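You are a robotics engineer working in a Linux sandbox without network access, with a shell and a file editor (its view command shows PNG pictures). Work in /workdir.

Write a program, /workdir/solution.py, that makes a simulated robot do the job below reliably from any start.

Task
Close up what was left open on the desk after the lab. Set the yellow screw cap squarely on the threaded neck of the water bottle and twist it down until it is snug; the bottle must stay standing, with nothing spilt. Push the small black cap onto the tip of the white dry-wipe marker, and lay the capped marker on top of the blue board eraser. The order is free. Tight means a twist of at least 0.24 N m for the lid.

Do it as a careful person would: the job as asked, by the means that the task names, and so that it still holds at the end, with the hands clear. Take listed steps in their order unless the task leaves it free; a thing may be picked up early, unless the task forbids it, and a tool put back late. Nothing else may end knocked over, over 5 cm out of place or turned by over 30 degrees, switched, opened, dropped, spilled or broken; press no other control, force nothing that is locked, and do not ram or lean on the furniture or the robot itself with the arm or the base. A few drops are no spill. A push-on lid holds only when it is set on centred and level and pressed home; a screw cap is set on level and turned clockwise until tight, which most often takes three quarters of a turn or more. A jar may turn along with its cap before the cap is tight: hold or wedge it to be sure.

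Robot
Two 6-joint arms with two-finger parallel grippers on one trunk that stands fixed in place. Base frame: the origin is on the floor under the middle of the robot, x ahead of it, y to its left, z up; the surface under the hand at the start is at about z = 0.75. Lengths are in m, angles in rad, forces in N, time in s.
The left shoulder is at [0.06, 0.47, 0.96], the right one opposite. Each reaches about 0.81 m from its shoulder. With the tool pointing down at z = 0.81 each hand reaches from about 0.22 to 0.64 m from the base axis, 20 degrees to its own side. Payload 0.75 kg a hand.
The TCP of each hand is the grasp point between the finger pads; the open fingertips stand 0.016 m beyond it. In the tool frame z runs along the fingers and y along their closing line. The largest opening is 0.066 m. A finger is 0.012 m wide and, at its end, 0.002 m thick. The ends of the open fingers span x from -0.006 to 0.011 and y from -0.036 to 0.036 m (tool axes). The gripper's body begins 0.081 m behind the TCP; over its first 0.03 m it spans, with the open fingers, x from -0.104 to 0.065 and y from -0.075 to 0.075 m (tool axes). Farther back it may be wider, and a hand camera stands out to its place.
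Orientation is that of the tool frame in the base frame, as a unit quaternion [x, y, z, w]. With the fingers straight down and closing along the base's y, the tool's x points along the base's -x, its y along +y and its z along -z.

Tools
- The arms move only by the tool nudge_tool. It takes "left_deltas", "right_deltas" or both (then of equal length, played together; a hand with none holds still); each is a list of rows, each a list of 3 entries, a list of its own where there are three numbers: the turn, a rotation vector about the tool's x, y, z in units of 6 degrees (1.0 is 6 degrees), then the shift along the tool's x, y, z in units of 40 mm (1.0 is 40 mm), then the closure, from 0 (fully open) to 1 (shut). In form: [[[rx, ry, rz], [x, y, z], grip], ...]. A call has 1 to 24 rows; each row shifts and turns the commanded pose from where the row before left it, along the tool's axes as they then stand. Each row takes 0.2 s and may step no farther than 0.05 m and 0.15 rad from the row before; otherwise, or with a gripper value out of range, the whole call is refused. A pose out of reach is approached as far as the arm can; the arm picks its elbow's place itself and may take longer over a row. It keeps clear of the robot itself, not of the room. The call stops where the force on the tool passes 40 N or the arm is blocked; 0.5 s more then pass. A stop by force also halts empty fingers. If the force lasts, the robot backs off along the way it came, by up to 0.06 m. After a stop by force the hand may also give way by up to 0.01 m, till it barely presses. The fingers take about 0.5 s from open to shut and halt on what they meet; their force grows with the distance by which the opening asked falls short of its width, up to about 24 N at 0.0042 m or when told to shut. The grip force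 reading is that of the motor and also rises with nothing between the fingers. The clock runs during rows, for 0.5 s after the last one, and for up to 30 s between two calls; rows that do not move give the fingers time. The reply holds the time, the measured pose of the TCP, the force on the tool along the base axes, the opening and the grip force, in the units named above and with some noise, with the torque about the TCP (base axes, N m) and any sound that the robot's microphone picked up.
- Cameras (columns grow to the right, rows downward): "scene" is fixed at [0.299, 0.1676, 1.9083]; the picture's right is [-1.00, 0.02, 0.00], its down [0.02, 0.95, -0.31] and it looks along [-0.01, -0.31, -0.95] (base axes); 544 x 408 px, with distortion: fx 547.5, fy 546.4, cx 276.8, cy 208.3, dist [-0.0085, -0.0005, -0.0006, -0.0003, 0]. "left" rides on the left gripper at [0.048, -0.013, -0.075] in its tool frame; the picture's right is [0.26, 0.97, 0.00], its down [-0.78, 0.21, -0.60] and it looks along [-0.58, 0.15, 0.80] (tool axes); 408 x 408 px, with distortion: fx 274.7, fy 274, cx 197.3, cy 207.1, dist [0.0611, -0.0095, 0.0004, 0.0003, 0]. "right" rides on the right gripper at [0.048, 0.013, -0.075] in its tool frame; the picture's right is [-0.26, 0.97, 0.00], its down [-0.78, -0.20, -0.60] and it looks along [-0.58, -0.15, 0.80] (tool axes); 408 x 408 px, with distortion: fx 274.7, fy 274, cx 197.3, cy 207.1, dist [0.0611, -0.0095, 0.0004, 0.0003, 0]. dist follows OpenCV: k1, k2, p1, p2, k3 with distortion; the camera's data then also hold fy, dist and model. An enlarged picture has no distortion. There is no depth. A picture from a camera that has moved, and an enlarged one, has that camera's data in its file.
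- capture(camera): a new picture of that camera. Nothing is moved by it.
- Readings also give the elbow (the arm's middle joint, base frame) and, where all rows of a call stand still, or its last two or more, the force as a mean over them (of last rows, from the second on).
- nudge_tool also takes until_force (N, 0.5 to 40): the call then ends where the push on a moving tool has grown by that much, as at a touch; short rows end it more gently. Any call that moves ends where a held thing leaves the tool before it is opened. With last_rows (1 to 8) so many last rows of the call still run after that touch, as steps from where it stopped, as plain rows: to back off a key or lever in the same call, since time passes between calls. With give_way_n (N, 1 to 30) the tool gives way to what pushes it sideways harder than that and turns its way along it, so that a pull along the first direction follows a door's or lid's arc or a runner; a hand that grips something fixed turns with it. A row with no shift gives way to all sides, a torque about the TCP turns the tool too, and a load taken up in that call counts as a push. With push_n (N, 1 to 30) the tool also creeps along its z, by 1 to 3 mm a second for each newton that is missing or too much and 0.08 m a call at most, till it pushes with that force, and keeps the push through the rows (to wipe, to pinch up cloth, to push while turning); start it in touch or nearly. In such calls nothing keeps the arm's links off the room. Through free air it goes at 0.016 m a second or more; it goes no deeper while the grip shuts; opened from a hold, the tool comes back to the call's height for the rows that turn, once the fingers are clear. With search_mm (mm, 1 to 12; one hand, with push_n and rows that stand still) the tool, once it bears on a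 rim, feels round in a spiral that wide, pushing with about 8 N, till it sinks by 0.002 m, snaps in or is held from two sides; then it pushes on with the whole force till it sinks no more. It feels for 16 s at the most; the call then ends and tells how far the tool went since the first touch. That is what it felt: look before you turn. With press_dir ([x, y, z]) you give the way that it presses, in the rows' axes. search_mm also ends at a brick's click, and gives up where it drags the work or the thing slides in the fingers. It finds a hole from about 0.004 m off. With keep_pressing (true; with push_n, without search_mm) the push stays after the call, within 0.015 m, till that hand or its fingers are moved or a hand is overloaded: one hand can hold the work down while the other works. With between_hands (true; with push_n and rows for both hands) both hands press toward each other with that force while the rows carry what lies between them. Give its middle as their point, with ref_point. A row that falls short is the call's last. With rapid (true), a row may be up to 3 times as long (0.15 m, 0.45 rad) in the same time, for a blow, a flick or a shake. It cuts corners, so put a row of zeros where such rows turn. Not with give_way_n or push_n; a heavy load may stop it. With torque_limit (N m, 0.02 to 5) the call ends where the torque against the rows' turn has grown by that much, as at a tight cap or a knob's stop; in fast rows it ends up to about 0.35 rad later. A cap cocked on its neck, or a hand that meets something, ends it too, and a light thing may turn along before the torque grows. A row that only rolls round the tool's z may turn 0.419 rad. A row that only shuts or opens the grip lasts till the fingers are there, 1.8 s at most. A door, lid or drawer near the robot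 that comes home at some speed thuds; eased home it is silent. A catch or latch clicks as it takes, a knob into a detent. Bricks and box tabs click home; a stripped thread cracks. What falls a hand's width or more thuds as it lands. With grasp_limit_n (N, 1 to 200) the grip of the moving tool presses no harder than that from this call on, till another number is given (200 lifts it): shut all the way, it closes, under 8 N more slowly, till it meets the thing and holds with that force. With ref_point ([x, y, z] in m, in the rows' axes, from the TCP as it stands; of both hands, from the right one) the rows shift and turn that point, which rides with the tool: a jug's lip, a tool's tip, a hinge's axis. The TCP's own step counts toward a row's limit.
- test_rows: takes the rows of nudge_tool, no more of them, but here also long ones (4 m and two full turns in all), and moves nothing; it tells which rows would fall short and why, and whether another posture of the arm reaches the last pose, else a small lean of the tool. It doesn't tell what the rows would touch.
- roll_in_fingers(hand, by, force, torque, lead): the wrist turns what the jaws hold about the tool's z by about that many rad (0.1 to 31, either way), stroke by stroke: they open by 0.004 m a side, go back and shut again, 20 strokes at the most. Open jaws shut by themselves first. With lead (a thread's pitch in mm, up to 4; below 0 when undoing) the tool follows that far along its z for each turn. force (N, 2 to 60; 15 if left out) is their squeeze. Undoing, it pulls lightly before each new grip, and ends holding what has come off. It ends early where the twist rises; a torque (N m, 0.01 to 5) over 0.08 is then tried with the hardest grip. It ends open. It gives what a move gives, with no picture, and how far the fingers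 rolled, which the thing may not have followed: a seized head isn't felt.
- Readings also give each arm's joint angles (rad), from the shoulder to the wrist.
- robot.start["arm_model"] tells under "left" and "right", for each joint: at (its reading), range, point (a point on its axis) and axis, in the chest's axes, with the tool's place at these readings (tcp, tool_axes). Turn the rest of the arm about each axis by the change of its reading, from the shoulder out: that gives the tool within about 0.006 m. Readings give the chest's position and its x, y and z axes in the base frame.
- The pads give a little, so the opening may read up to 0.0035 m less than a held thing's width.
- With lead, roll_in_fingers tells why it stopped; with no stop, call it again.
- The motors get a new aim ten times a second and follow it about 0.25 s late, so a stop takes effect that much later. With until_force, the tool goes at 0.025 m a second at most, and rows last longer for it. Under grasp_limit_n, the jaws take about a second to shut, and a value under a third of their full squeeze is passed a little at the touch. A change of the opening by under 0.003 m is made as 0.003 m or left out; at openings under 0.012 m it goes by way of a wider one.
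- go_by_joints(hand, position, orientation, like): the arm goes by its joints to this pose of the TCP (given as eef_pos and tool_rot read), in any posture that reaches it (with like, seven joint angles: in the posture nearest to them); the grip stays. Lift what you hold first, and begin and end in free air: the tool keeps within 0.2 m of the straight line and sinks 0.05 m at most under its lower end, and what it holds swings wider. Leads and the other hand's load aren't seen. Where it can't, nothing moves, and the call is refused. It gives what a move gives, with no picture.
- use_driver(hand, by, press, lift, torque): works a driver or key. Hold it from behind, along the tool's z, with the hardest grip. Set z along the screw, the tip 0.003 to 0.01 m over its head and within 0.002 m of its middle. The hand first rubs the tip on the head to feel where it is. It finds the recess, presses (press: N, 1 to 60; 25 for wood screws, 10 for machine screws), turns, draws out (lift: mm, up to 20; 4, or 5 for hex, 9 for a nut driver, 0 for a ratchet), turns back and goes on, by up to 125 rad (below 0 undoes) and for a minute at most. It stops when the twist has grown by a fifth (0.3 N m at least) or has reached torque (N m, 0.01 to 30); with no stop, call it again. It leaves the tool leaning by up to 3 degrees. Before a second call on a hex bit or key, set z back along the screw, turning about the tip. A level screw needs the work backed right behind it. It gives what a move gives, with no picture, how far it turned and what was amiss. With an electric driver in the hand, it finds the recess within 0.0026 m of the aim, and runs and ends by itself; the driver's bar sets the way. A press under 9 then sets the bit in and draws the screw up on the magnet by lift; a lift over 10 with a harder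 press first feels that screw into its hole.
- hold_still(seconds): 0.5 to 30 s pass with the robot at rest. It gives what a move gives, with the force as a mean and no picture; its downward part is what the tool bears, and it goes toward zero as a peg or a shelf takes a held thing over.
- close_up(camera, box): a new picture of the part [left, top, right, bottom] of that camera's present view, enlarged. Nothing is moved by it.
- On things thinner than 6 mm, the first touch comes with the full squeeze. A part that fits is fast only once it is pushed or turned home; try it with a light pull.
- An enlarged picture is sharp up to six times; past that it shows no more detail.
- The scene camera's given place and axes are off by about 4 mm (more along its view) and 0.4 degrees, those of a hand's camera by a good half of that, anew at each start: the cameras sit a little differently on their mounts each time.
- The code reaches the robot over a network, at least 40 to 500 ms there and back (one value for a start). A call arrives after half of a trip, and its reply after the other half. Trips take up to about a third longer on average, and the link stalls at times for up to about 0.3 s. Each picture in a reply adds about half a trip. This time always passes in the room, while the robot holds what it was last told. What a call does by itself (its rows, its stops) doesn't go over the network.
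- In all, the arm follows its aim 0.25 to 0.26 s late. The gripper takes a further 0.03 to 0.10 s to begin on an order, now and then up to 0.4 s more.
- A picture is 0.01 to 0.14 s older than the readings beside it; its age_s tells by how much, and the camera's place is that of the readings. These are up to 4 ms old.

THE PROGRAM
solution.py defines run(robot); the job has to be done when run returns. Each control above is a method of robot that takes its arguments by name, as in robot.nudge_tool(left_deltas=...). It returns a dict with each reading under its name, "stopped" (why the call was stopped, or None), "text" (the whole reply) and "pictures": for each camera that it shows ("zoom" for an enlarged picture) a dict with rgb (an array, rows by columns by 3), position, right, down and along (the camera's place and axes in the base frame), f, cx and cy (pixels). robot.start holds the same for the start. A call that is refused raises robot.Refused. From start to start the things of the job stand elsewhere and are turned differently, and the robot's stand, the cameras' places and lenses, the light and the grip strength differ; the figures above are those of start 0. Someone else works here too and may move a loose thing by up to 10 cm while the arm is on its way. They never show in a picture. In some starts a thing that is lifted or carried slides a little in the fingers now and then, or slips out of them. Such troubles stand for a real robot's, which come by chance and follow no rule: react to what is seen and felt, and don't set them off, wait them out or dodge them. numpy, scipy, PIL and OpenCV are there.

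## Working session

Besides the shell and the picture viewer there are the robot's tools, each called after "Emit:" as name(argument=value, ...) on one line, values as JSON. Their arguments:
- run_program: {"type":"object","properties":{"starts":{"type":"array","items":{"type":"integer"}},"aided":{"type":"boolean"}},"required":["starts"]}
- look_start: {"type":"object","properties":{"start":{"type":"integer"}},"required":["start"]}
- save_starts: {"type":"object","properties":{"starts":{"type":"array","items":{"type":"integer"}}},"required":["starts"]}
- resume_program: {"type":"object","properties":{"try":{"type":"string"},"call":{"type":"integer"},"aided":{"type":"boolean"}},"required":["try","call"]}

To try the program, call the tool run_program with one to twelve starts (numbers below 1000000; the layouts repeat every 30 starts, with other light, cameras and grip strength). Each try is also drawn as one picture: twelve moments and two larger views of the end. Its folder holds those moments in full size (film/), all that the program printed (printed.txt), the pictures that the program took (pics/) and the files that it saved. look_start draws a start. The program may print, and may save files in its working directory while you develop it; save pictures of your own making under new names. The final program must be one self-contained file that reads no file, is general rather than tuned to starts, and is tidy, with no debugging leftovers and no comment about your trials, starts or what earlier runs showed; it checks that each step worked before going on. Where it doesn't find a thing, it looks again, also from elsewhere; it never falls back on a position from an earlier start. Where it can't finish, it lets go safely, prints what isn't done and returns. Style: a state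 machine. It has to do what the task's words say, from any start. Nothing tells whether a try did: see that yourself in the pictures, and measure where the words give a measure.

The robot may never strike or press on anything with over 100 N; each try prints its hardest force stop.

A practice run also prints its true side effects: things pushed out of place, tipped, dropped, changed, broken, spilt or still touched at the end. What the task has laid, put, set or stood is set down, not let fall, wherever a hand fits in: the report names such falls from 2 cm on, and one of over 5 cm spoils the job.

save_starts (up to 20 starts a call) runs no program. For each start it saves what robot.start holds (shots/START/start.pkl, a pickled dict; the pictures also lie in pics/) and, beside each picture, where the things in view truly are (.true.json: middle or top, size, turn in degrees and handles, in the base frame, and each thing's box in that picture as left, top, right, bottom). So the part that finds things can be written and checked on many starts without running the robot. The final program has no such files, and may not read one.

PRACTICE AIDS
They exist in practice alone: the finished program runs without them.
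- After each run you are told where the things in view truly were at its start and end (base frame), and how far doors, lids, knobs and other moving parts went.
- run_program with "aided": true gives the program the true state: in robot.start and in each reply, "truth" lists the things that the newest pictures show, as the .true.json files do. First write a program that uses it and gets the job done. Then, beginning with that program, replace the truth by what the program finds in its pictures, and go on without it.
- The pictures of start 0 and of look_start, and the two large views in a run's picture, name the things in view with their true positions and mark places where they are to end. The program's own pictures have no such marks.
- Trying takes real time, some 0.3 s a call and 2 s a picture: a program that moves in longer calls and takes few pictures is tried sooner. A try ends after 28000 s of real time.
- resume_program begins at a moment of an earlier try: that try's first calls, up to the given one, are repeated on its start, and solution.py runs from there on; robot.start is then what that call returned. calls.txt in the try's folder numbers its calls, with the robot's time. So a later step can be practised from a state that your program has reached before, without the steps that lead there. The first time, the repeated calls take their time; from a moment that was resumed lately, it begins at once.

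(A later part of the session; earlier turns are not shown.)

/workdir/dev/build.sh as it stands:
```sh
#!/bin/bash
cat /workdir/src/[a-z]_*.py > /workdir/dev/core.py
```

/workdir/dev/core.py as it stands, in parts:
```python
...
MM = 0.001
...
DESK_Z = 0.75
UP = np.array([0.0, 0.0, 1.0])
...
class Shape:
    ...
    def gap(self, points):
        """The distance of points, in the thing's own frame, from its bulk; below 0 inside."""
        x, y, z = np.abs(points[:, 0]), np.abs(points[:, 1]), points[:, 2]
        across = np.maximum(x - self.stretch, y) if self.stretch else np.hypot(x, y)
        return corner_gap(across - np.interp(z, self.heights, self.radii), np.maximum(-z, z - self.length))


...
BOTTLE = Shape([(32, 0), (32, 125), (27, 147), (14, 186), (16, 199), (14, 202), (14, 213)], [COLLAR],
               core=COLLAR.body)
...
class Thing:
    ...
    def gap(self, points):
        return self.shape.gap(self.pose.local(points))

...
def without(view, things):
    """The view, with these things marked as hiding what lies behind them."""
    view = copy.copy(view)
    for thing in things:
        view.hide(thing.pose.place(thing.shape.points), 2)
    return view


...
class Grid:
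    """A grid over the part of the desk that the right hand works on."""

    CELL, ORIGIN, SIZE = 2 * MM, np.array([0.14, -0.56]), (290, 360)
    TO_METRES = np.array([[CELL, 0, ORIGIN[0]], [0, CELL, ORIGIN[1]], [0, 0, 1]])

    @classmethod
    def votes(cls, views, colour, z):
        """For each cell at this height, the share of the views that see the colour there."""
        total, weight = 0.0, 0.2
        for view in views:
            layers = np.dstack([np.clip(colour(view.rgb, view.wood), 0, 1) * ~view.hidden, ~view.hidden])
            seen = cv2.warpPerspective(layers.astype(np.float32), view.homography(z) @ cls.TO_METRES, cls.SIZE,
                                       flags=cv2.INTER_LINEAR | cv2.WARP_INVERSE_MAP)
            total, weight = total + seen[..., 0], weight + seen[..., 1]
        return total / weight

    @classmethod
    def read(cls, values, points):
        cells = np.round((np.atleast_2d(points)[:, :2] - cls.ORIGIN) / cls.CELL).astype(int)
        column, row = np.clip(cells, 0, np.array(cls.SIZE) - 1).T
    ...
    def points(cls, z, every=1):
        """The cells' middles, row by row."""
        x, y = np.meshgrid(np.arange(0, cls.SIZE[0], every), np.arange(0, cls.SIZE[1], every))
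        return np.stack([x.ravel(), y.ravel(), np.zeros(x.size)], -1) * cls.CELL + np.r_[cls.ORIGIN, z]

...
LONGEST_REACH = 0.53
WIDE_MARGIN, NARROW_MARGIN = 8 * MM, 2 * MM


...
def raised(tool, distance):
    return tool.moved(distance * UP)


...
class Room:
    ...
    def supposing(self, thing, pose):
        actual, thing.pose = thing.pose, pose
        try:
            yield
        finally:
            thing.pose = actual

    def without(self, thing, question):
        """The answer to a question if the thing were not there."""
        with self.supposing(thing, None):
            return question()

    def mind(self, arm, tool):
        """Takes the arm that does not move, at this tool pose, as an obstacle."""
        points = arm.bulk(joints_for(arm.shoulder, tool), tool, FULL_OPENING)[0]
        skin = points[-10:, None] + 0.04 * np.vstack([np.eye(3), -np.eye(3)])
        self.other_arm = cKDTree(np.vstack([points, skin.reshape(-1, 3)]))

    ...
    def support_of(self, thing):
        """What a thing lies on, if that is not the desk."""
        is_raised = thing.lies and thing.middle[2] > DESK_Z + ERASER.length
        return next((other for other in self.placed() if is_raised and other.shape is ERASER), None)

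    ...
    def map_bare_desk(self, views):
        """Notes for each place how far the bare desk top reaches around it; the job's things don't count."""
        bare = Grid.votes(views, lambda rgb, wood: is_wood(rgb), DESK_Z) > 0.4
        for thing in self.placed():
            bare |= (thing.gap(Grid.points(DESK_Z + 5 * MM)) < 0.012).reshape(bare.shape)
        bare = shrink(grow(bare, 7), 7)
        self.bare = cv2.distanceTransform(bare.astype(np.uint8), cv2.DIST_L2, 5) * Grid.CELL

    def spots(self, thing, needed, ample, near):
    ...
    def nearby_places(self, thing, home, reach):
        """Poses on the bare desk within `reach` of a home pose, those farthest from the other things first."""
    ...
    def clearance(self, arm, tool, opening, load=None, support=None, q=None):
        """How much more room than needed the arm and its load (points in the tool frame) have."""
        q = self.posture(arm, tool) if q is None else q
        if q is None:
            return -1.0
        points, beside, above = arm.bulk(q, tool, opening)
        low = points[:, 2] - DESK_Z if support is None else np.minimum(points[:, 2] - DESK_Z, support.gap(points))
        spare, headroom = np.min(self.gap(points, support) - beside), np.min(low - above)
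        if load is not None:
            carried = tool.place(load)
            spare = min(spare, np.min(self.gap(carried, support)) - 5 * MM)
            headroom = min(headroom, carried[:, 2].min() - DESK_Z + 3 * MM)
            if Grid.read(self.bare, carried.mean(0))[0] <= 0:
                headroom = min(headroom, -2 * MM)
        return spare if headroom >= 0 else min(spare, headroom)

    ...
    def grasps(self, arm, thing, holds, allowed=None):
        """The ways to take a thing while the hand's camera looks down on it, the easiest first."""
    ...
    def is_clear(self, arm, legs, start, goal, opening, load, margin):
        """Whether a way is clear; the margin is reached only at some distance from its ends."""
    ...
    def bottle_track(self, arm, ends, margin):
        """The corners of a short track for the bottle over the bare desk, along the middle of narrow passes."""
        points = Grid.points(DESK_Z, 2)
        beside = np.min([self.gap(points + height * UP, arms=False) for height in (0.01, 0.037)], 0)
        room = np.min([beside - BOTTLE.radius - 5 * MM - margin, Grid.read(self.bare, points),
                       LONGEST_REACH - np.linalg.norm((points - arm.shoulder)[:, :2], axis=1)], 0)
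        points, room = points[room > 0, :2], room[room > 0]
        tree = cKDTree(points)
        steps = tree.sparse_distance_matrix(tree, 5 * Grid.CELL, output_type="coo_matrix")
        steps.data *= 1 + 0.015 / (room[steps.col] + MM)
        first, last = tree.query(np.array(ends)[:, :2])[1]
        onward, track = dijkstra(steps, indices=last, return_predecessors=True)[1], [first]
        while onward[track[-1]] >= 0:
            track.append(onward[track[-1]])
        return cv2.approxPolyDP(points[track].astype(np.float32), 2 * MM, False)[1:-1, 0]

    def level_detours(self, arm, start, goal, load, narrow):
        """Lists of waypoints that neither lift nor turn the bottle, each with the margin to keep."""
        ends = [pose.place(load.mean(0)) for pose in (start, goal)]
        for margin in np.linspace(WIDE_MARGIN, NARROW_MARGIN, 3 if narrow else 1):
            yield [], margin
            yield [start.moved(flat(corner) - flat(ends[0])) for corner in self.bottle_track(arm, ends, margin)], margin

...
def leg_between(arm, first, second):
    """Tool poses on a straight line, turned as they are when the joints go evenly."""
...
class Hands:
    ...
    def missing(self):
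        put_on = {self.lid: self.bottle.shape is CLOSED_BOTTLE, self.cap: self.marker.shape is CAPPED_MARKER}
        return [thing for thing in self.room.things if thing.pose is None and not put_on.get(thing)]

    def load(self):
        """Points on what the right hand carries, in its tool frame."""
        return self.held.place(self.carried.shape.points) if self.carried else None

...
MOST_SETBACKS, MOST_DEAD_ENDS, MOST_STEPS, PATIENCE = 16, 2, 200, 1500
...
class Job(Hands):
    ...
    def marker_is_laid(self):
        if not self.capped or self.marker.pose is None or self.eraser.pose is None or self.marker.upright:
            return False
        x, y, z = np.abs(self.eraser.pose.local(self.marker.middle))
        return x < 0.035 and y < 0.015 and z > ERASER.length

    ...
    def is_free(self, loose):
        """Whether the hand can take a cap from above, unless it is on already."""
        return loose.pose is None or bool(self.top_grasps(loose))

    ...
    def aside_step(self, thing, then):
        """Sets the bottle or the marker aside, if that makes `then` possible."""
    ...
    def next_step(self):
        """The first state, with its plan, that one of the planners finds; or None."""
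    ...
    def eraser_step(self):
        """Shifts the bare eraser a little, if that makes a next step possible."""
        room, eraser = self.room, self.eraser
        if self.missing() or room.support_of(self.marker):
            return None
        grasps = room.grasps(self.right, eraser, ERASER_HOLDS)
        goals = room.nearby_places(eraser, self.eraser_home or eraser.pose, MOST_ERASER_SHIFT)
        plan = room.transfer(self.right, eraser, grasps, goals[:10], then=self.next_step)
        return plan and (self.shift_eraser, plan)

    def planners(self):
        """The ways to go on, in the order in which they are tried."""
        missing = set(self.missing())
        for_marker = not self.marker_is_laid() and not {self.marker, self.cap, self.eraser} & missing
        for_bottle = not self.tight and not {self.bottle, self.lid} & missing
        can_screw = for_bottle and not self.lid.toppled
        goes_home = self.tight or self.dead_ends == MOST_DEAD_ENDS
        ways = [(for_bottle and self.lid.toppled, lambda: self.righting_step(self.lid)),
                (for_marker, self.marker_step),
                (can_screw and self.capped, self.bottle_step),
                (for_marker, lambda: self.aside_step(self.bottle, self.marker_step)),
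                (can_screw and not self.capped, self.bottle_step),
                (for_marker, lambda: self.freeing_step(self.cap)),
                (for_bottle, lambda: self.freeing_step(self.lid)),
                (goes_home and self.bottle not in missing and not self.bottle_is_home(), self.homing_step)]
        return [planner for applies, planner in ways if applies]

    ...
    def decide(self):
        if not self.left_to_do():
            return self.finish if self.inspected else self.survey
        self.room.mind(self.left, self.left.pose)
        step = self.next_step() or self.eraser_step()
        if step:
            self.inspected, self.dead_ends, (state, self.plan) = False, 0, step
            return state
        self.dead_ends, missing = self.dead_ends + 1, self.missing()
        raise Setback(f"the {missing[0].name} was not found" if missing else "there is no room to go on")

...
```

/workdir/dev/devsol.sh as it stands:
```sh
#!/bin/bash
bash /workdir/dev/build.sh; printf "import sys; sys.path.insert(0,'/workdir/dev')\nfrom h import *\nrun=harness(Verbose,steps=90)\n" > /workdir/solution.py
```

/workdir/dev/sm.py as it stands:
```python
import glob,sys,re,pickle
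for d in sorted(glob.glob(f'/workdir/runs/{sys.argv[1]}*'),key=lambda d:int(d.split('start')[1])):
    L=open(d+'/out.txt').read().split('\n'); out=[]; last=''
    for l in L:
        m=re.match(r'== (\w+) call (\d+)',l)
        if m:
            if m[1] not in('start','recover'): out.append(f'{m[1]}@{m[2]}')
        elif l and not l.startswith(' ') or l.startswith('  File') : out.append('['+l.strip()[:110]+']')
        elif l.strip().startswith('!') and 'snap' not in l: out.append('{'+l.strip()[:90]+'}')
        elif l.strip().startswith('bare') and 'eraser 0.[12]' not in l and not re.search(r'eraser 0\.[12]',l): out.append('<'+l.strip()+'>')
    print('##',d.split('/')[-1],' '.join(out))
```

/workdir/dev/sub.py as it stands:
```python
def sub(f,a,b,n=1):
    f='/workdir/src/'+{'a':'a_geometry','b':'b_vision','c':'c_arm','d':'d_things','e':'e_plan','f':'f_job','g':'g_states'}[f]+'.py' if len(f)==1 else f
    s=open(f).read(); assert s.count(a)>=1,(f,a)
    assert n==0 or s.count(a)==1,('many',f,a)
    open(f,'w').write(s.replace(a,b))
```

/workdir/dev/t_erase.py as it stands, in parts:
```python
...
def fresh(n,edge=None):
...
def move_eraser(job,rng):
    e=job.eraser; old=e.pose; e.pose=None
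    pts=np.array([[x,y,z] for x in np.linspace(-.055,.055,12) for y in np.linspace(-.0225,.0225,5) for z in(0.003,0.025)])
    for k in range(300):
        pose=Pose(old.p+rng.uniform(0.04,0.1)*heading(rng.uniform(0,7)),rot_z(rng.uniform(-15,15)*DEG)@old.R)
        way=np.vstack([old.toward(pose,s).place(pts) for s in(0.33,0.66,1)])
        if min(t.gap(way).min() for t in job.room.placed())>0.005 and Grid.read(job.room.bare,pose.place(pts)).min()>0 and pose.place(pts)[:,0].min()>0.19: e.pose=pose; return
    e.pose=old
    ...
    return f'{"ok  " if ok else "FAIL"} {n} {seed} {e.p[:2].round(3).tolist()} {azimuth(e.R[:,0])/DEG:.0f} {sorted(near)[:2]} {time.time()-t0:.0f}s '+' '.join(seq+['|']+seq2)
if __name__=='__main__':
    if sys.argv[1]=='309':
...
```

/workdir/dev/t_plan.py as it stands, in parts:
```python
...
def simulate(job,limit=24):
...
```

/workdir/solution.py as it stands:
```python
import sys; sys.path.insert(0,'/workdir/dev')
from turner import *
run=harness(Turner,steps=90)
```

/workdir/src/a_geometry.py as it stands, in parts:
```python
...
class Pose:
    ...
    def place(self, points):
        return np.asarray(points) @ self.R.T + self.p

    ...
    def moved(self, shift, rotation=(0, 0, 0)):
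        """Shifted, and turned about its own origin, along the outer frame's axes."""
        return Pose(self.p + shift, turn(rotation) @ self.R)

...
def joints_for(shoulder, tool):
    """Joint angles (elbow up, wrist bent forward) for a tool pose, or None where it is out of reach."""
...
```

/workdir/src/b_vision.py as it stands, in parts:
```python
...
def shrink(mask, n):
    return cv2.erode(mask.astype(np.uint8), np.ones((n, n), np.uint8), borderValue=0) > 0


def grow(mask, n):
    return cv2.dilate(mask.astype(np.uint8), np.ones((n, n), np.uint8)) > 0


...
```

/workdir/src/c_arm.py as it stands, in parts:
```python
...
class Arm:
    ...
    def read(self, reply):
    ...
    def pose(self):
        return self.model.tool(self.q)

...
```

```bash
cd /workdir/dev && cat > t_show.py <<'E'
from t_erase import *
def setup(seed):
    n=seed%30; rng=np.random.default_rng(seed); job=fresh(n,rng.normal(0.184,0.002))
    k=int(rng.choice([0,0,0,1,2,3,4])); k and simulate(job,k); move_eraser(job,rng); return job
def one(seed):
    job=setup(seed); room=job.room
    for i in range(10):
        if job.marker_is_laid(): break
        ok,s=simulate(job,1)
        if 'DEAD' in s: break
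    im=np.zeros((360,290,3),np.uint8); im[room.bare>0]=(90,120,150)
    with room.supposing(job.bottle,None):
        g=np.min([room.gap(Grid.points(DESK_Z+h),arms=False) for h in(0.01,0.037)],0).reshape(360,290)-BOTTLE.radius
    for lim,c in((0.013,(0,220,220)),(0.008,(0,140,240)),(0.005,(60,60,160)),(-BOTTLE.radius,(200,80,0))): im[g<=lim]=c
    r=np.linalg.norm((Grid.points(0)-job.right.shoulder)[:,:2],axis=1).reshape(360,290); im[r>0.53]//=2
    im=cv2.resize(im,None,fx=2,fy=2,interpolation=cv2.INTER_NEAREST)
    cv2.circle(im,tuple(int(v) for v in (job.bottle.pose.p[:2]-Grid.ORIGIN)/Grid.CELL*2),5,(255,255,255),-1)
    im=im[::-1][190:690,:490].copy(); cv2.putText(im,str(seed),(5,25),0,0.9,(255,255,255),2); return im
if __name__=='__main__':
    with Pool(2) as p: ims=p.map(one,[15,34,150,202,244,237,297,240,295])
    cv2.imwrite('o.png',cv2.resize(np.vstack([np.hstack(ims[k:k+3]) for k in range(0,9,3)]),None,fx=0.75,fy=0.75,interpolation=cv2.INTER_AREA))
E
timeout 500 python t_show.py
```

```text
(no output)
```

View /workdir/dev/o.png

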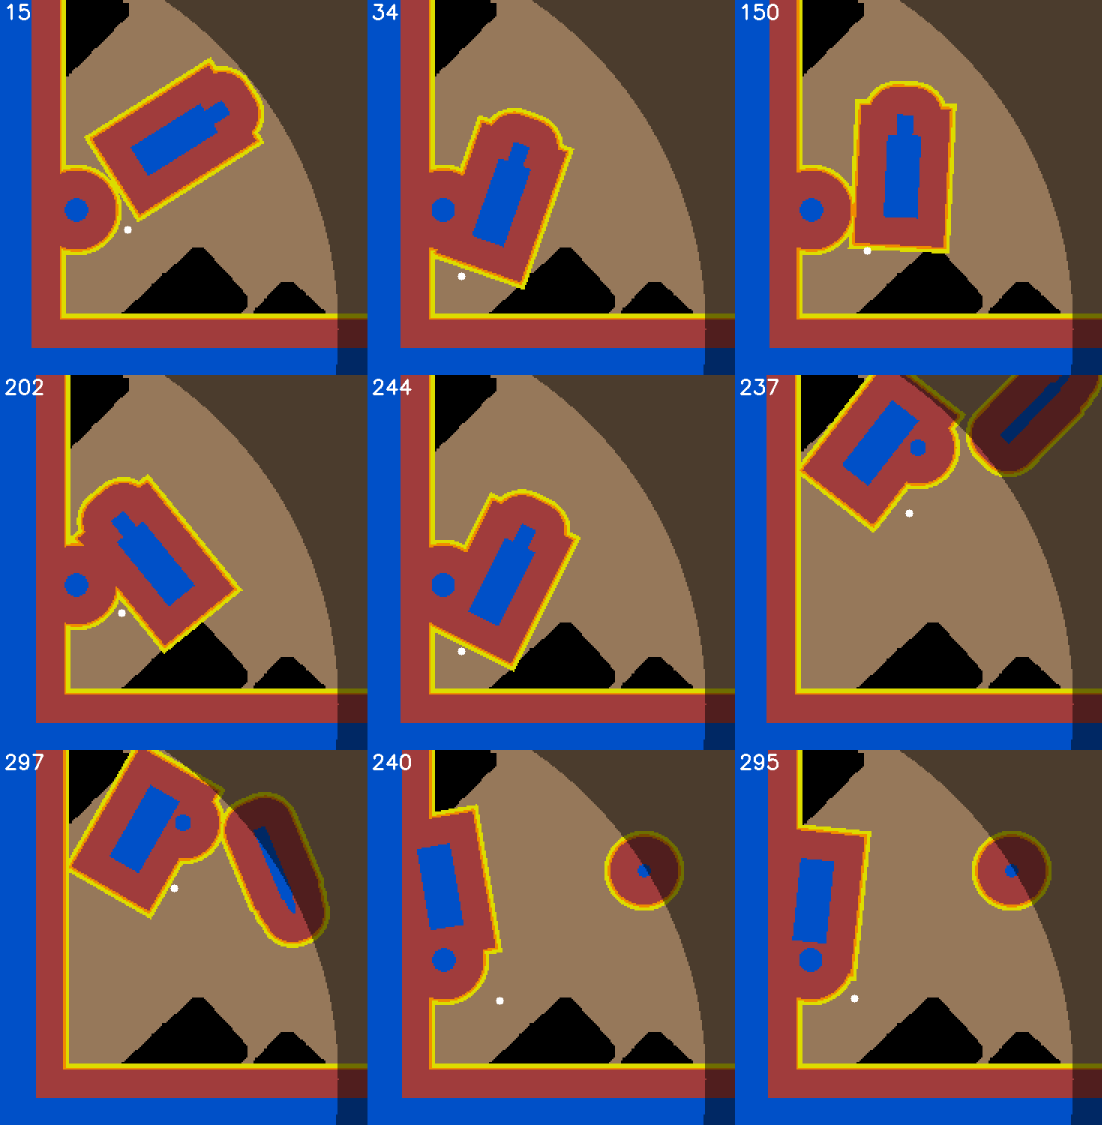

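```bash
cd /workdir/dev && python - <<'E'
from sub import sub
sub('e','''        points = Grid.points(DESK_Z, 2)
        beside = np.min([self.gap(points + height * UP, arms=False) for height in (0.01, 0.037)], 0)
        room = np.min([beside - BOTTLE.radius - 5 * MM - margin, Grid.read(self.bare, points),
                       LONGEST_REACH - np.linalg.norm((points - arm.shoulder)[:, :2], axis=1)], 0)
''','''        gaps = np.min([self.gap(Grid.points(DESK_Z + height), arms=False) for height in (0.01, 0.037)], 0)
        free, points = Grid.distances(gaps.reshape(self.bare.shape) > LOAD_MARGIN + margin), Grid.points(DESK_Z, 2)
        room = np.min([Grid.read(free, points) - BOTTLE.radius - Grid.CELL, Grid.read(self.bare, points),
                       LONGEST_REACH - np.linalg.norm((points - arm.shoulder)[:, :2], axis=1)], 0)
''')
sub('e','''        bare = shrink(grow(bare, 7), 7)
        self.bare = cv2.distanceTransform(bare.astype(np.uint8), cv2.DIST_L2, 5) * Grid.CELL
''','''        self.bare = Grid.distances(shrink(grow(bare, 7), 7))
''')
sub('d','''    @classmethod
    def points(cls''','''    @classmethod
    def distances(cls, mask):
        """How far each cell lies within the mask."""
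        return cv2.distanceTransform(mask.astype(np.uint8), cv2.DIST_L2, 5) * cls.CELL

    @classmethod
    def points(cls''')
sub('e',"np.min(self.gap(carried, support)) - 5 * MM)","np.min(self.gap(carried, support)) - LOAD_MARGIN)")
sub('e',"WIDE_MARGIN, NARROW_MARGIN = 8 * MM, 2 * MM\n","LOAD_MARGIN, WIDE_MARGIN, NARROW_MARGIN = 5 * MM, 8 * MM, 2 * MM\n")
sub('e',"np.linspace(WIDE_MARGIN, NARROW_MARGIN, 3 if narrow else 1):","np.linspace(WIDE_MARGIN, NARROW_MARGIN, 3)[:3 if narrow else 2]:")
sub('g',"goes_home = self.tight or self.dead_ends == MOST_DEAD_ENDS","goes_home = self.tight and not for_marker or self.dead_ends == MOST_DEAD_ENDS")
sub('g',"step = self.next_step() or self.eraser_step()\n","step = self.next_step() or self.eraser_step() or self.aside_step(self.bottle, self.eraser_step)\n")
E
bash build.sh; python lint.py; timeout 560 python t_erase.py 237,297,34,244,15,150,202,240,295, | cut -c1-300
```

```text
once: ['__matmul__', 'data']
never read: ['data']
beside_clip {'eye'}
is_yellow {'wood'}
is_blue {'wood'}
FAIL 27 237 [0.333, -0.122] 52 [(10, 'marker cap'), (35, 'bottle')] 0s | shift_bottle:bottle steady_bottle DEAD shift_bottle:bottle DEAD DEAD
FAIL 27 297 [0.332, -0.136] 60 [(7, 'marker cap'), (8, 'bottle')] 1s shift_bottle:bottle lay_down:marker | shift_bottle:bottle steady_bottle DEAD shift_bottle:bottle DEAD DEAD
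ok   4 34 [0.318, -0.301] 71 [(24, 'bottle'), (32, 'screw cap')] 1s | lay_down:marker stand_up:marker set_cap_on lay_on_eraser:marker shift_bottle:bottle steady_bottle shift_bottle:bottle
ok   4 244 [0.318, -0.307] 63 [(19, 'bottle'), (30, 'screw cap')] 1s lay_down:marker | stand_up:marker set_cap_on lay_on_eraser:marker shift_bottle:bottle steady_bottle shift_bottle:bottle
ok   15 15 [0.371, -0.217] 32 [(32, 'bottle'), (36, 'marker cap')] 1s | lay_down:marker stand_up:marker set_cap_on lay_down:marker lay_on_eraser:marker shift_bottle:bottle steady_bottle shift_bottle:bottle
FAIL 0 150 [0.362, -0.266] 87 [(18, 'bottle'), (73, 'marker cap')] 269s lay_down:marker stand_up:marker | set_cap_on lay_on_eraser:marker shift_bottle:bottle DEAD shift_bottle:bottle shift_bottle:bottle DEAD shift_bottle:bottle shift_bottle:bottle DEAD shift_bottle:bottle shift_bottle:bottle DEAD sh
FAIL 22 202 [0.347, -0.283] -51 [(21, 'bottle'), (62, 'screw cap')] 290s | lay_down:marker stand_up:marker set_cap_on lay_on_eraser:marker shift_bottle:bottle DEAD shift_bottle:bottle shift_bottle:bottle DEAD shift_bottle:bottle shift_bottle:bottle DEAD shift_bottle:bottle shift_bottle:bottle DEAD s
FAIL 0 240 [0.236, -0.213] 100 [(27, 'screw cap'), (76, 'bottle')] 8s | lay_down:marker stand_up:marker set_cap_on DEAD DEAD
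FAIL 25 295 [0.243, -0.232] 84 [(8, 'screw cap'), (43, 'bottle')] 7s lay_down:marker | stand_up:marker set_cap_on DEAD DEAD
```

```bash
cd /workdir/dev && cat > t_why.py <<'E'
from t_show import *
for seed in (150,202):
    job=setup(seed); room=job.room; arm=job.right
    while not job.marker_is_laid(): simulate(job,1)
    room.mind(job.left,job.left.pose); g=room.grasps(arm,job.bottle,[NECK_HOLD])[0]; b=job.bottle.pose; load=g.held.place(BOTTLE.points)
    start=raised(g.tool,0.009); goal=start.moved(np.array([0.45,-0.15,DESK_Z])-b.p); job.bottle.pose=None
    for pts,m in room.level_detours(arm,start,goal,load,True):
        if pts:
            stops=[start,*pts,goal]; legs=[leg_between(arm,a,c) for a,c in zip(stops,stops[1:])]
            print(seed,m,room.is_clear(arm,legs,start,goal,0.03,load,m),[(p.place(load.mean(0))[:2].round(3).tolist(),round(room.clearance(arm,p,0.03,load,q=joints_for(arm.shoulder,p))*1e3,1)) for l in [[start]]+legs for p in l][:10])
        else: print(seed,m,'no corners')
for seed in (237,297,240,295):
    job=setup(seed); room=job.room; arm=job.right
    while 'DEAD' not in simulate(job,1)[1]: pass
    room.patience=PATIENCE; e=job.eraser
    with room.supposing(job.bottle,None):
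        gs=room.grasps(arm,e,ERASER_HOLDS); goals=room.nearby_places(e,e.pose,MOST_ERASER_SHIFT)
        print(seed,'grasps',len(gs),'goals',len(goals),'cap free',job.is_free(job.cap),'lid free',job.is_free(job.lid),'eraser free',job.capped and room.without(job.marker,job.eraser_is_free))
        for gl in goals[:10]:
            with room.supposing(e,gl): print('   ',((gl.p-e.pose.p)*1e3)[:2],job.is_free(job.cap),job.is_free(job.lid),end='')
        print()
    print('   grasps with bottle',len(room.grasps(arm,e,ERASER_HOLDS)))
E
timeout 500 python t_why.py | cut -c1-420
```

```text
150 0.008 no corners
150 0.008 no corners
150 0.005 no corners
150 0.005 no corners
150 0.002 no corners
150 0.002 True [([0.316, -0.365], np.float64(9.8)), ([0.332, -0.376], np.float64(20.0)), ([0.346, -0.376], np.float64(19.4)), ([0.36, -0.376], np.float64(18.7)), ([0.38, -0.368], np.float64(9.7)), ([0.4, -0.36], np.float64(5.0)), ([0.424, -0.36], np.float64(15.1)), ([0.436, -0.348], np.float64(18.9)), ([0.448, -0.336], np.float64(30.3)), ([0.458, -0.316], np.float64(39.3))]
202 0.008 no corners
202 0.008 no corners
202 0.005 no corners
202 0.005 no corners
202 0.002 no corners
202 0.002 no corners
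237 grasps 5 goals 12 cap free False lid free True eraser free False
    [0. 0.] True True    [0. 0.] True True    [0. 0.] True True    [0. 0.] True True    [0. 0.] True True    [0. 0.] True True    [0. 0.] True True    [0. 0.] True True    [0. 0.] True True    [0. 0.] True True
   grasps with bottle 0
297 grasps 6 goals 10 cap free False lid free True eraser free False
    [0. 0.] True True    [0. 0.] True True    [0. 0.] True True    [0. 0.] True True    [0. 0.] True True    [0. 0.] True True    [0. 0.] True True    [0. 0.] True True    [0. 0.] True True    [0. 0.] True True
   grasps with bottle 0
240 grasps 0 goals 6 cap free True lid free False eraser free False
    [0. 0.] True True    [0. 0.] True True    [0. 0.] True False    [0. 0.] True True    [0. 0.] True False    [0. 0.] True False
   grasps with bottle 0
295 grasps 0 goals 10 cap free True lid free False eraser free False
    [0. 0.] True True    [0. 0.] True True    [0. 0.] True True    [0. 0.] True True    [0. 0.] True True    [0. 0.] True False    [0. 0.] True False    [0. 0.] True False    [0. 0.] True False    [0. 0.] True False
   grasps with bottle 0
```

```bash
cd /workdir/dev && python - <<'E'
from sub import sub
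sub('e',"        for margin in np.linspace(WIDE_MARGIN, NARROW_MARGIN, 3)[:3 if narrow else 2]:","        for margin in np.linspace(WIDE_MARGIN, 0, 4)[:4 if narrow else 3]:")
sub('g','''        """Shifts the bare eraser a little, if that makes a next step possible."""
        room, eraser = self.room, self.eraser
        if self.missing() or room.support_of(self.marker):
            return None
''','''        """Shifts the eraser a little, if that makes a next step possible."""
        room, eraser = self.room, self.eraser
''')
sub('g','''        return plan and (self.shift_eraser, plan)
''','''        return plan and (self.shift_eraser, plan)

    def last_resort(self):
        """Shifts the eraser while nothing lies on it, or first the bottle where that stands too close."""
        if self.missing() or self.room.support_of(self.marker):
            return None
        return self.eraser_step() or self.aside_step(self.bottle, self.eraser_step)
''')
sub('g',"step = self.next_step() or self.eraser_step() or self.aside_step(self.bottle, self.eraser_step)\n","step = self.next_step() or self.last_resort()\n")
E
bash build.sh; python lint.py; timeout 300 python t_erase.py 237,297,150,34,244,15, | cut -c1-300; nohup python t_erase.py 0 600 > mc_new.txt 2>&1 &
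```

```text
once: ['__matmul__', 'data']
never read: ['data']
beside_clip {'eye'}
is_yellow {'wood'}
is_blue {'wood'}
ok   27 237 [0.333, -0.122] 52 [(10, 'marker cap'), (35, 'bottle')] 3s | shift_bottle:bottle steady_bottle shift_bottle:bottle shift_eraser:eraser shift_bottle:bottle lay_down:marker stand_up:marker set_cap_on lay_down:marker lay_on_eraser:marker
ok   27 297 [0.332, -0.136] 60 [(7, 'marker cap'), (8, 'bottle')] 3s shift_bottle:bottle lay_down:marker | shift_bottle:bottle steady_bottle shift_bottle:bottle shift_eraser:eraser shift_bottle:bottle stand_up:marker set_cap_on lay_down:marker lay_on_eraser:marker shift_bottle:bottle
```

```bash
cd /workdir/dev && for i in $(seq 56); do pgrep -f "t_erase.py 0 600" >/dev/null || break; sleep 10; done; cut -c1-4 mc_new.txt | sort | uniq -c; grep "FAIL\|DEAD\|Error" mc_new.txt | cut -c1-250
```

```text
      1 FAIL
    179 ok  
     22 skip
FAIL 0 150 [0.362, -0.266] 87 [(18, 'bottle'), (73, 'marker cap')] 436s lay_down:marker stand_up:marker | set_cap_on lay_on_eraser:marker shift_bottle:bottle DEAD shift_bottle:bottle shift_bottle:bottle DEAD shift_bottle:bottle shift_bottle:bottle DE
```

```bash
cd /workdir/dev && pkill -f t_erase.py; python - <<'E'
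from sub import sub
sub('e',"Grid.read(free, points) - BOTTLE.radius - Grid.CELL, Grid.read","Grid.read(free, points) - BOTTLE.radius, Grid.read")
E
bash build.sh; timeout 120 python t_erase.py 150,34,244,15, | cut -c1-300; timeout 200 python t_tracks.py | cut -c1-150 | awk '{print $2,$3}' | sort | uniq -c; nohup python t_erase.py 0,$(seq -s, 203 700) > mc_new.txt 2>&1 &
```

```text
ok   0 150 [0.362, -0.266] 87 [(18, 'bottle'), (73, 'marker cap')] 1s lay_down:marker stand_up:marker | set_cap_on lay_on_eraser:marker shift_bottle:bottle steady_bottle shift_bottle:bottle
ok   4 34 [0.318, -0.301] 71 [(24, 'bottle'), (32, 'screw cap')] 1s | lay_down:marker stand_up:marker set_cap_on lay_on_eraser:marker shift_bottle:bottle steady_bottle shift_bottle:bottle
ok   4 244 [0.318, -0.307] 63 [(19, 'bottle'), (30, 'screw cap')] 1s lay_down:marker | stand_up:marker set_cap_on lay_on_eraser:marker shift_bottle:bottle steady_bottle shift_bottle:bottle
ok   15 15 [0.371, -0.217] 32 [(32, 'bottle'), (36, 'marker cap')] 1s | lay_down:marker stand_up:marker set_cap_on lay_down:marker lay_on_eraser:marker shift_bottle:bottle steady_bottle shift_bottle:bottle
     30 True 0
```

```bash
cd /workdir/dev && for i in $(seq 57); do pgrep -f "t_erase.py 0," >/dev/null || break; sleep 10; done; cut -c1-4 mc_new.txt | sort | uniq -c; grep "FAIL\|DEAD\|Error" mc_new.txt | cut -c1-200
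```

```text
      7 FAIL
    451 ok  
     41 skip
FAIL 0 240 [0.236, -0.213] 100 [(27, 'screw cap'), (76, 'bottle')] 7s | lay_down:marker stand_up:marker set_cap_on DEAD DEAD
FAIL 25 295 [0.243, -0.232] 84 [(8, 'screw cap'), (43, 'bottle')] 7s lay_down:marker | stand_up:marker set_cap_on DEAD DEAD
FAIL 3 303 [0.355, -0.174] 46 [(108, 'screw cap'), (109, 'bottle')] 24s lay_down:marker stand_up:marker set_cap_on lay_down:marker | lay_on_eraser:marker shift_bottle:bottle DEAD shift_bottle:bottle s
FAIL 24 324 [0.236, -0.216] -87 [(24, 'screw cap'), (119, 'marker cap')] 7s | lay_down:marker stand_up:marker set_cap_on DEAD DEAD
FAIL 4 394 [0.344, -0.315] 78 [(22, 'bottle'), (65, 'screw cap')] 107s lay_down:marker stand_up:marker | set_cap_on lay_on_eraser:marker DEAD DEAD
FAIL 4 424 [0.368, -0.285] 75 [(51, 'bottle'), (79, 'screw cap')] 91s | lay_down:marker stand_up:marker set_cap_on lay_on_eraser:marker DEAD DEAD
FAIL 22 592 [0.359, -0.28] -58 [(29, 'bottle'), (67, 'marker cap')] 83s lay_down:marker | stand_up:marker set_cap_on lay_on_eraser:marker DEAD DEAD
```

```bash
cd /workdir && bash dev/devsol.sh
```

```text
(no output)
```

Emit:
run_program(starts=[513,22], aided=true)

```text
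start 513: the program ran to its end; ended at 676 s after 608 calls; force stops 0; side effects: none; picture: runs/048_start513/film.png
truly, at the start (base frame, m): dry-wipe marker middle [0.541, -0.073, 0.758], turned -45.0 degrees; board eraser middle [0.385, -0.257, 0.764], turned 37.0 degrees; water bottle middle [0.289, -0.38, 0.856], turned -81.0 degrees; microphone head middle [0.264, -0.54, 0.87], turned to -0.0 degrees (shut 0.0, open 35.0); lid middle [0.24, -0.311, 0.756], turned -45.0 degrees; kit leaflet middle [0.386, -0.443, 0.751], its own corners [[0.296, -0.453, 0.75], [0.366, -0.531, 0.751], [0.476, -0.432, 0.75], [0.406, -0.354, 0.75]], 100% lying open; desk microphone middle [0.264, -0.54, 0.8], turned -45.0 degrees; marker cap middle [0.383, -0.128, 0.767], turned -45.0 degrees; phone home key middle [0.503, -0.433, 0.761], slid to -0.0 (shut 0.0, open 0.002); monitor screen middle [0.565, -0.657, 1.033], turned to -0.0 degrees (shut 0.0, open 15.0); microphone cord middle [0.398, -0.617, 0.781]; pen middle [0.534, -0.489, 0.765], turned -42.0 degrees
truly, at the end (base frame, m): dry-wipe marker middle [0.393, -0.252, 0.787], turned -53.0 degrees; board eraser middle [0.385, -0.257, 0.764], turned 37.0 degrees; water bottle middle [0.29, -0.38, 0.856], turned -81.0 degrees; lid middle [0.29, -0.38, 0.96], turned 58.0 degrees; microphone mute key middle [0.264, -0.54, 0.925], slid to -0.0 (shut 0.0, open 0.002); microphone head middle [0.264, -0.54, 0.87], turned to -0.0 degrees (shut 0.0, open 35.0); marker cap middle [0.438, -0.22, 0.787], turned -53.0 degrees; kit leaflet middle [0.386, -0.443, 0.751], its own corners [[0.296, -0.453, 0.75], [0.366, -0.531, 0.751], [0.476, -0.432, 0.75], [0.406, -0.354, 0.75]], 100% lying open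; desk microphone middle [0.264, -0.54, 0.8], turned -45.0 degrees; phone home key middle [0.503, -0.433, 0.761], slid to -0.0 (shut 0.0, open 0.002); monitor screen middle [0.565, -0.657, 1.033], turned to -0.0 degrees (shut 0.0, open 15.0)
truly, parts that move: microphone head turns from 0 (shut) to 35 (open) degrees: -0 at the start, -0 to -0 on the way, -0 at the end; phone home key slides from 0 (shut) to 2 (open) mm: -0 at the start, -0 to -0 on the way, -0 at the end; monitor screen turns from 0 (shut) to 15 (open) degrees: -0 at the start, -0 to -0 on the way, -0 at the end; top left desk drawer slides from 0 (shut) to 400 (open) mm: 0 at the start, 0 to 0 on the way, 0 at the end; blue car rear right wheel turns from 0 (shut) to 360 (open) degrees: 2.1 at the start, 2.1 to 2.1 on the way, 2.1 at the end; middle left desk drawer slides from 0 (shut) to 400 (open) mm: 0 at the start, 0 to 0 on the way, 0 at the end; microphone mute key slides from 0 (shut) to 2 (open) mm: -0 at the start, -0 to -0 on the way, -0 at the end

start 22: the program ran to its end; ended at 853 s after 768 calls; force stops 0; side effects: none; picture: runs/048_start22/film.png
truly, at the start (base frame, m): dry-wipe marker middle [0.541, -0.073, 0.758], turned -45.0 degrees; board eraser middle [0.393, -0.235, 0.764], turned -61.0 degrees; water bottle middle [0.303, -0.348, 0.856], turned -56.0 degrees; microphone mute key middle [0.264, -0.539, 0.925], slid to -0.0 (shut 0.0, open 0.002); microphone head middle [0.264, -0.539, 0.87], turned to -0.0 degrees (shut 0.0, open 35.0); monitor screen middle [0.565, -0.657, 1.033], turned to -0.0 degrees (shut 0.0, open 15.0); lid middle [0.241, -0.311, 0.756], turned -45.0 degrees; desk microphone middle [0.264, -0.539, 0.8],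 turned -45.0 degrees; kit leaflet middle [0.386, -0.442, 0.751], its own corners [[0.296, -0.453, 0.75], [0.366, -0.531, 0.751], [0.476, -0.432, 0.75], [0.406, -0.354, 0.75]], 100% lying open
truly, at the end (base frame, m): dry-wipe marker middle [0.39, -0.23, 0.787], turned 29.0 degrees; board eraser middle [0.393, -0.235, 0.764], turned -61.0 degrees; water bottle middle [0.31, -0.342, 0.856], turned -45.0 degrees; lid middle [0.31, -0.342, 0.96], turned -130.0 degrees; microphone mute key middle [0.264, -0.539, 0.925], slid to -0.0 (shut 0.0, open 0.002); microphone head middle [0.264, -0.539, 0.87], turned to -0.0 degrees (shut 0.0, open 35.0); marker cap middle [0.362, -0.182, 0.788], turned -151.0 degrees; kit leaflet middle [0.386, -0.442, 0.751], its own corners [[0.296, -0.453, 0.75], [0.366, -0.531, 0.751], [0.476, -0.432, 0.75], [0.406, -0.354, 0.75]], 100% lying open; desk microphone middle [0.264, -0.539, 0.8], turned -45.0 degrees; phone home key middle [0.504, -0.433, 0.761], slid to -0.0 (shut 0.0, open 0.002)
truly, parts that move: microphone mute key slides from 0 (shut) to 2 (open) mm: -0 at the start, -0 to -0 on the way, -0 at the end; microphone head turns from 0 (shut) to 35 (open) degrees: -0 at the start, -0 to -0 on the way, -0 at the end; monitor screen turns from 0 (shut) to 15 (open) degrees: -0 at the start, -0 to -0 on the way, -0 at the end; phone home key slides from 0 (shut) to 2 (open) mm: -0 at the start, -0 to -0 on the way, -0 at the end; top left desk drawer slides from 0 (shut) to 400 (open) mm: 0 at the start, 0 to 0 on the way, 0 at the end; blue car rear right wheel turns from 0 (shut) to 360 (open) degrees: 2.1 at the start, 2.1 to 2.1 on the way, 2.1 at the end; middle left desk drawer slides from 0 (shut) to 400 (open) mm: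 0 at the start, 0 to 0 on the way, 0 at the end
```

```bash
cd /workdir/dev && python sm.py 048
```

```text
## 048_start22 survey@6 lay_down@23 stand_up@60 set_cap_on@88 press_cap@142 lay_on_eraser@170 shift_bottle@216 steady_bottle@334 set_lid_on@357 screw_lid@510 [screw_lid: the fingers have lost the screw cap] survey@553 steady_bottle@562 grip_lid@586 screw_lid@603 shift_bottle@645 survey@758 finish@767 end@768
## 048_start513 survey@6 lay_down@20 stand_up@55 set_cap_on@90 press_cap@128 lay_down@145 lay_on_eraser@185 shift_bottle@227 <bare 377 bottle 0.71 hand> steady_bottle@378 set_lid_on@402 screw_lid@449 shift_bottle@493 survey@598 finish@607 end@608
```

```bash
cd /workdir && ls && ls runs | tail -20 && python dev/lint.py; cat dev/final.sh; wc -l src/*
```

```text
dev
pics
runs
shots
solution.py
src
src_bak_034
src_bak_046
start0
044_start448
045_start420
045_start429
045_start436
045_start448
046_start511
046_start513
046_start516
046_start518
046_start520
046_start524
046_start527
046_start531
046_start534
046_start535
046_start537
046_start539
047_start513
048_start22
048_start513
once: ['__matmul__', 'data']
never read: ['data']
beside_clip {'eye'}
is_yellow {'wood'}
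is_blue {'wood'}
#!/bin/bash
bash /workdir/dev/build.sh; (cat /workdir/src/header.txt; echo; cat /workdir/dev/core.py) > /workdir/solution.py
   153 src/a_geometry.py
   385 src/b_vision.py
   354 src/c_arm.py
   326 src/d_things.py
   318 src/e_plan.py
   371 src/f_job.py
   509 src/g_states.py
    10 src/header.txt
  2426 total
```

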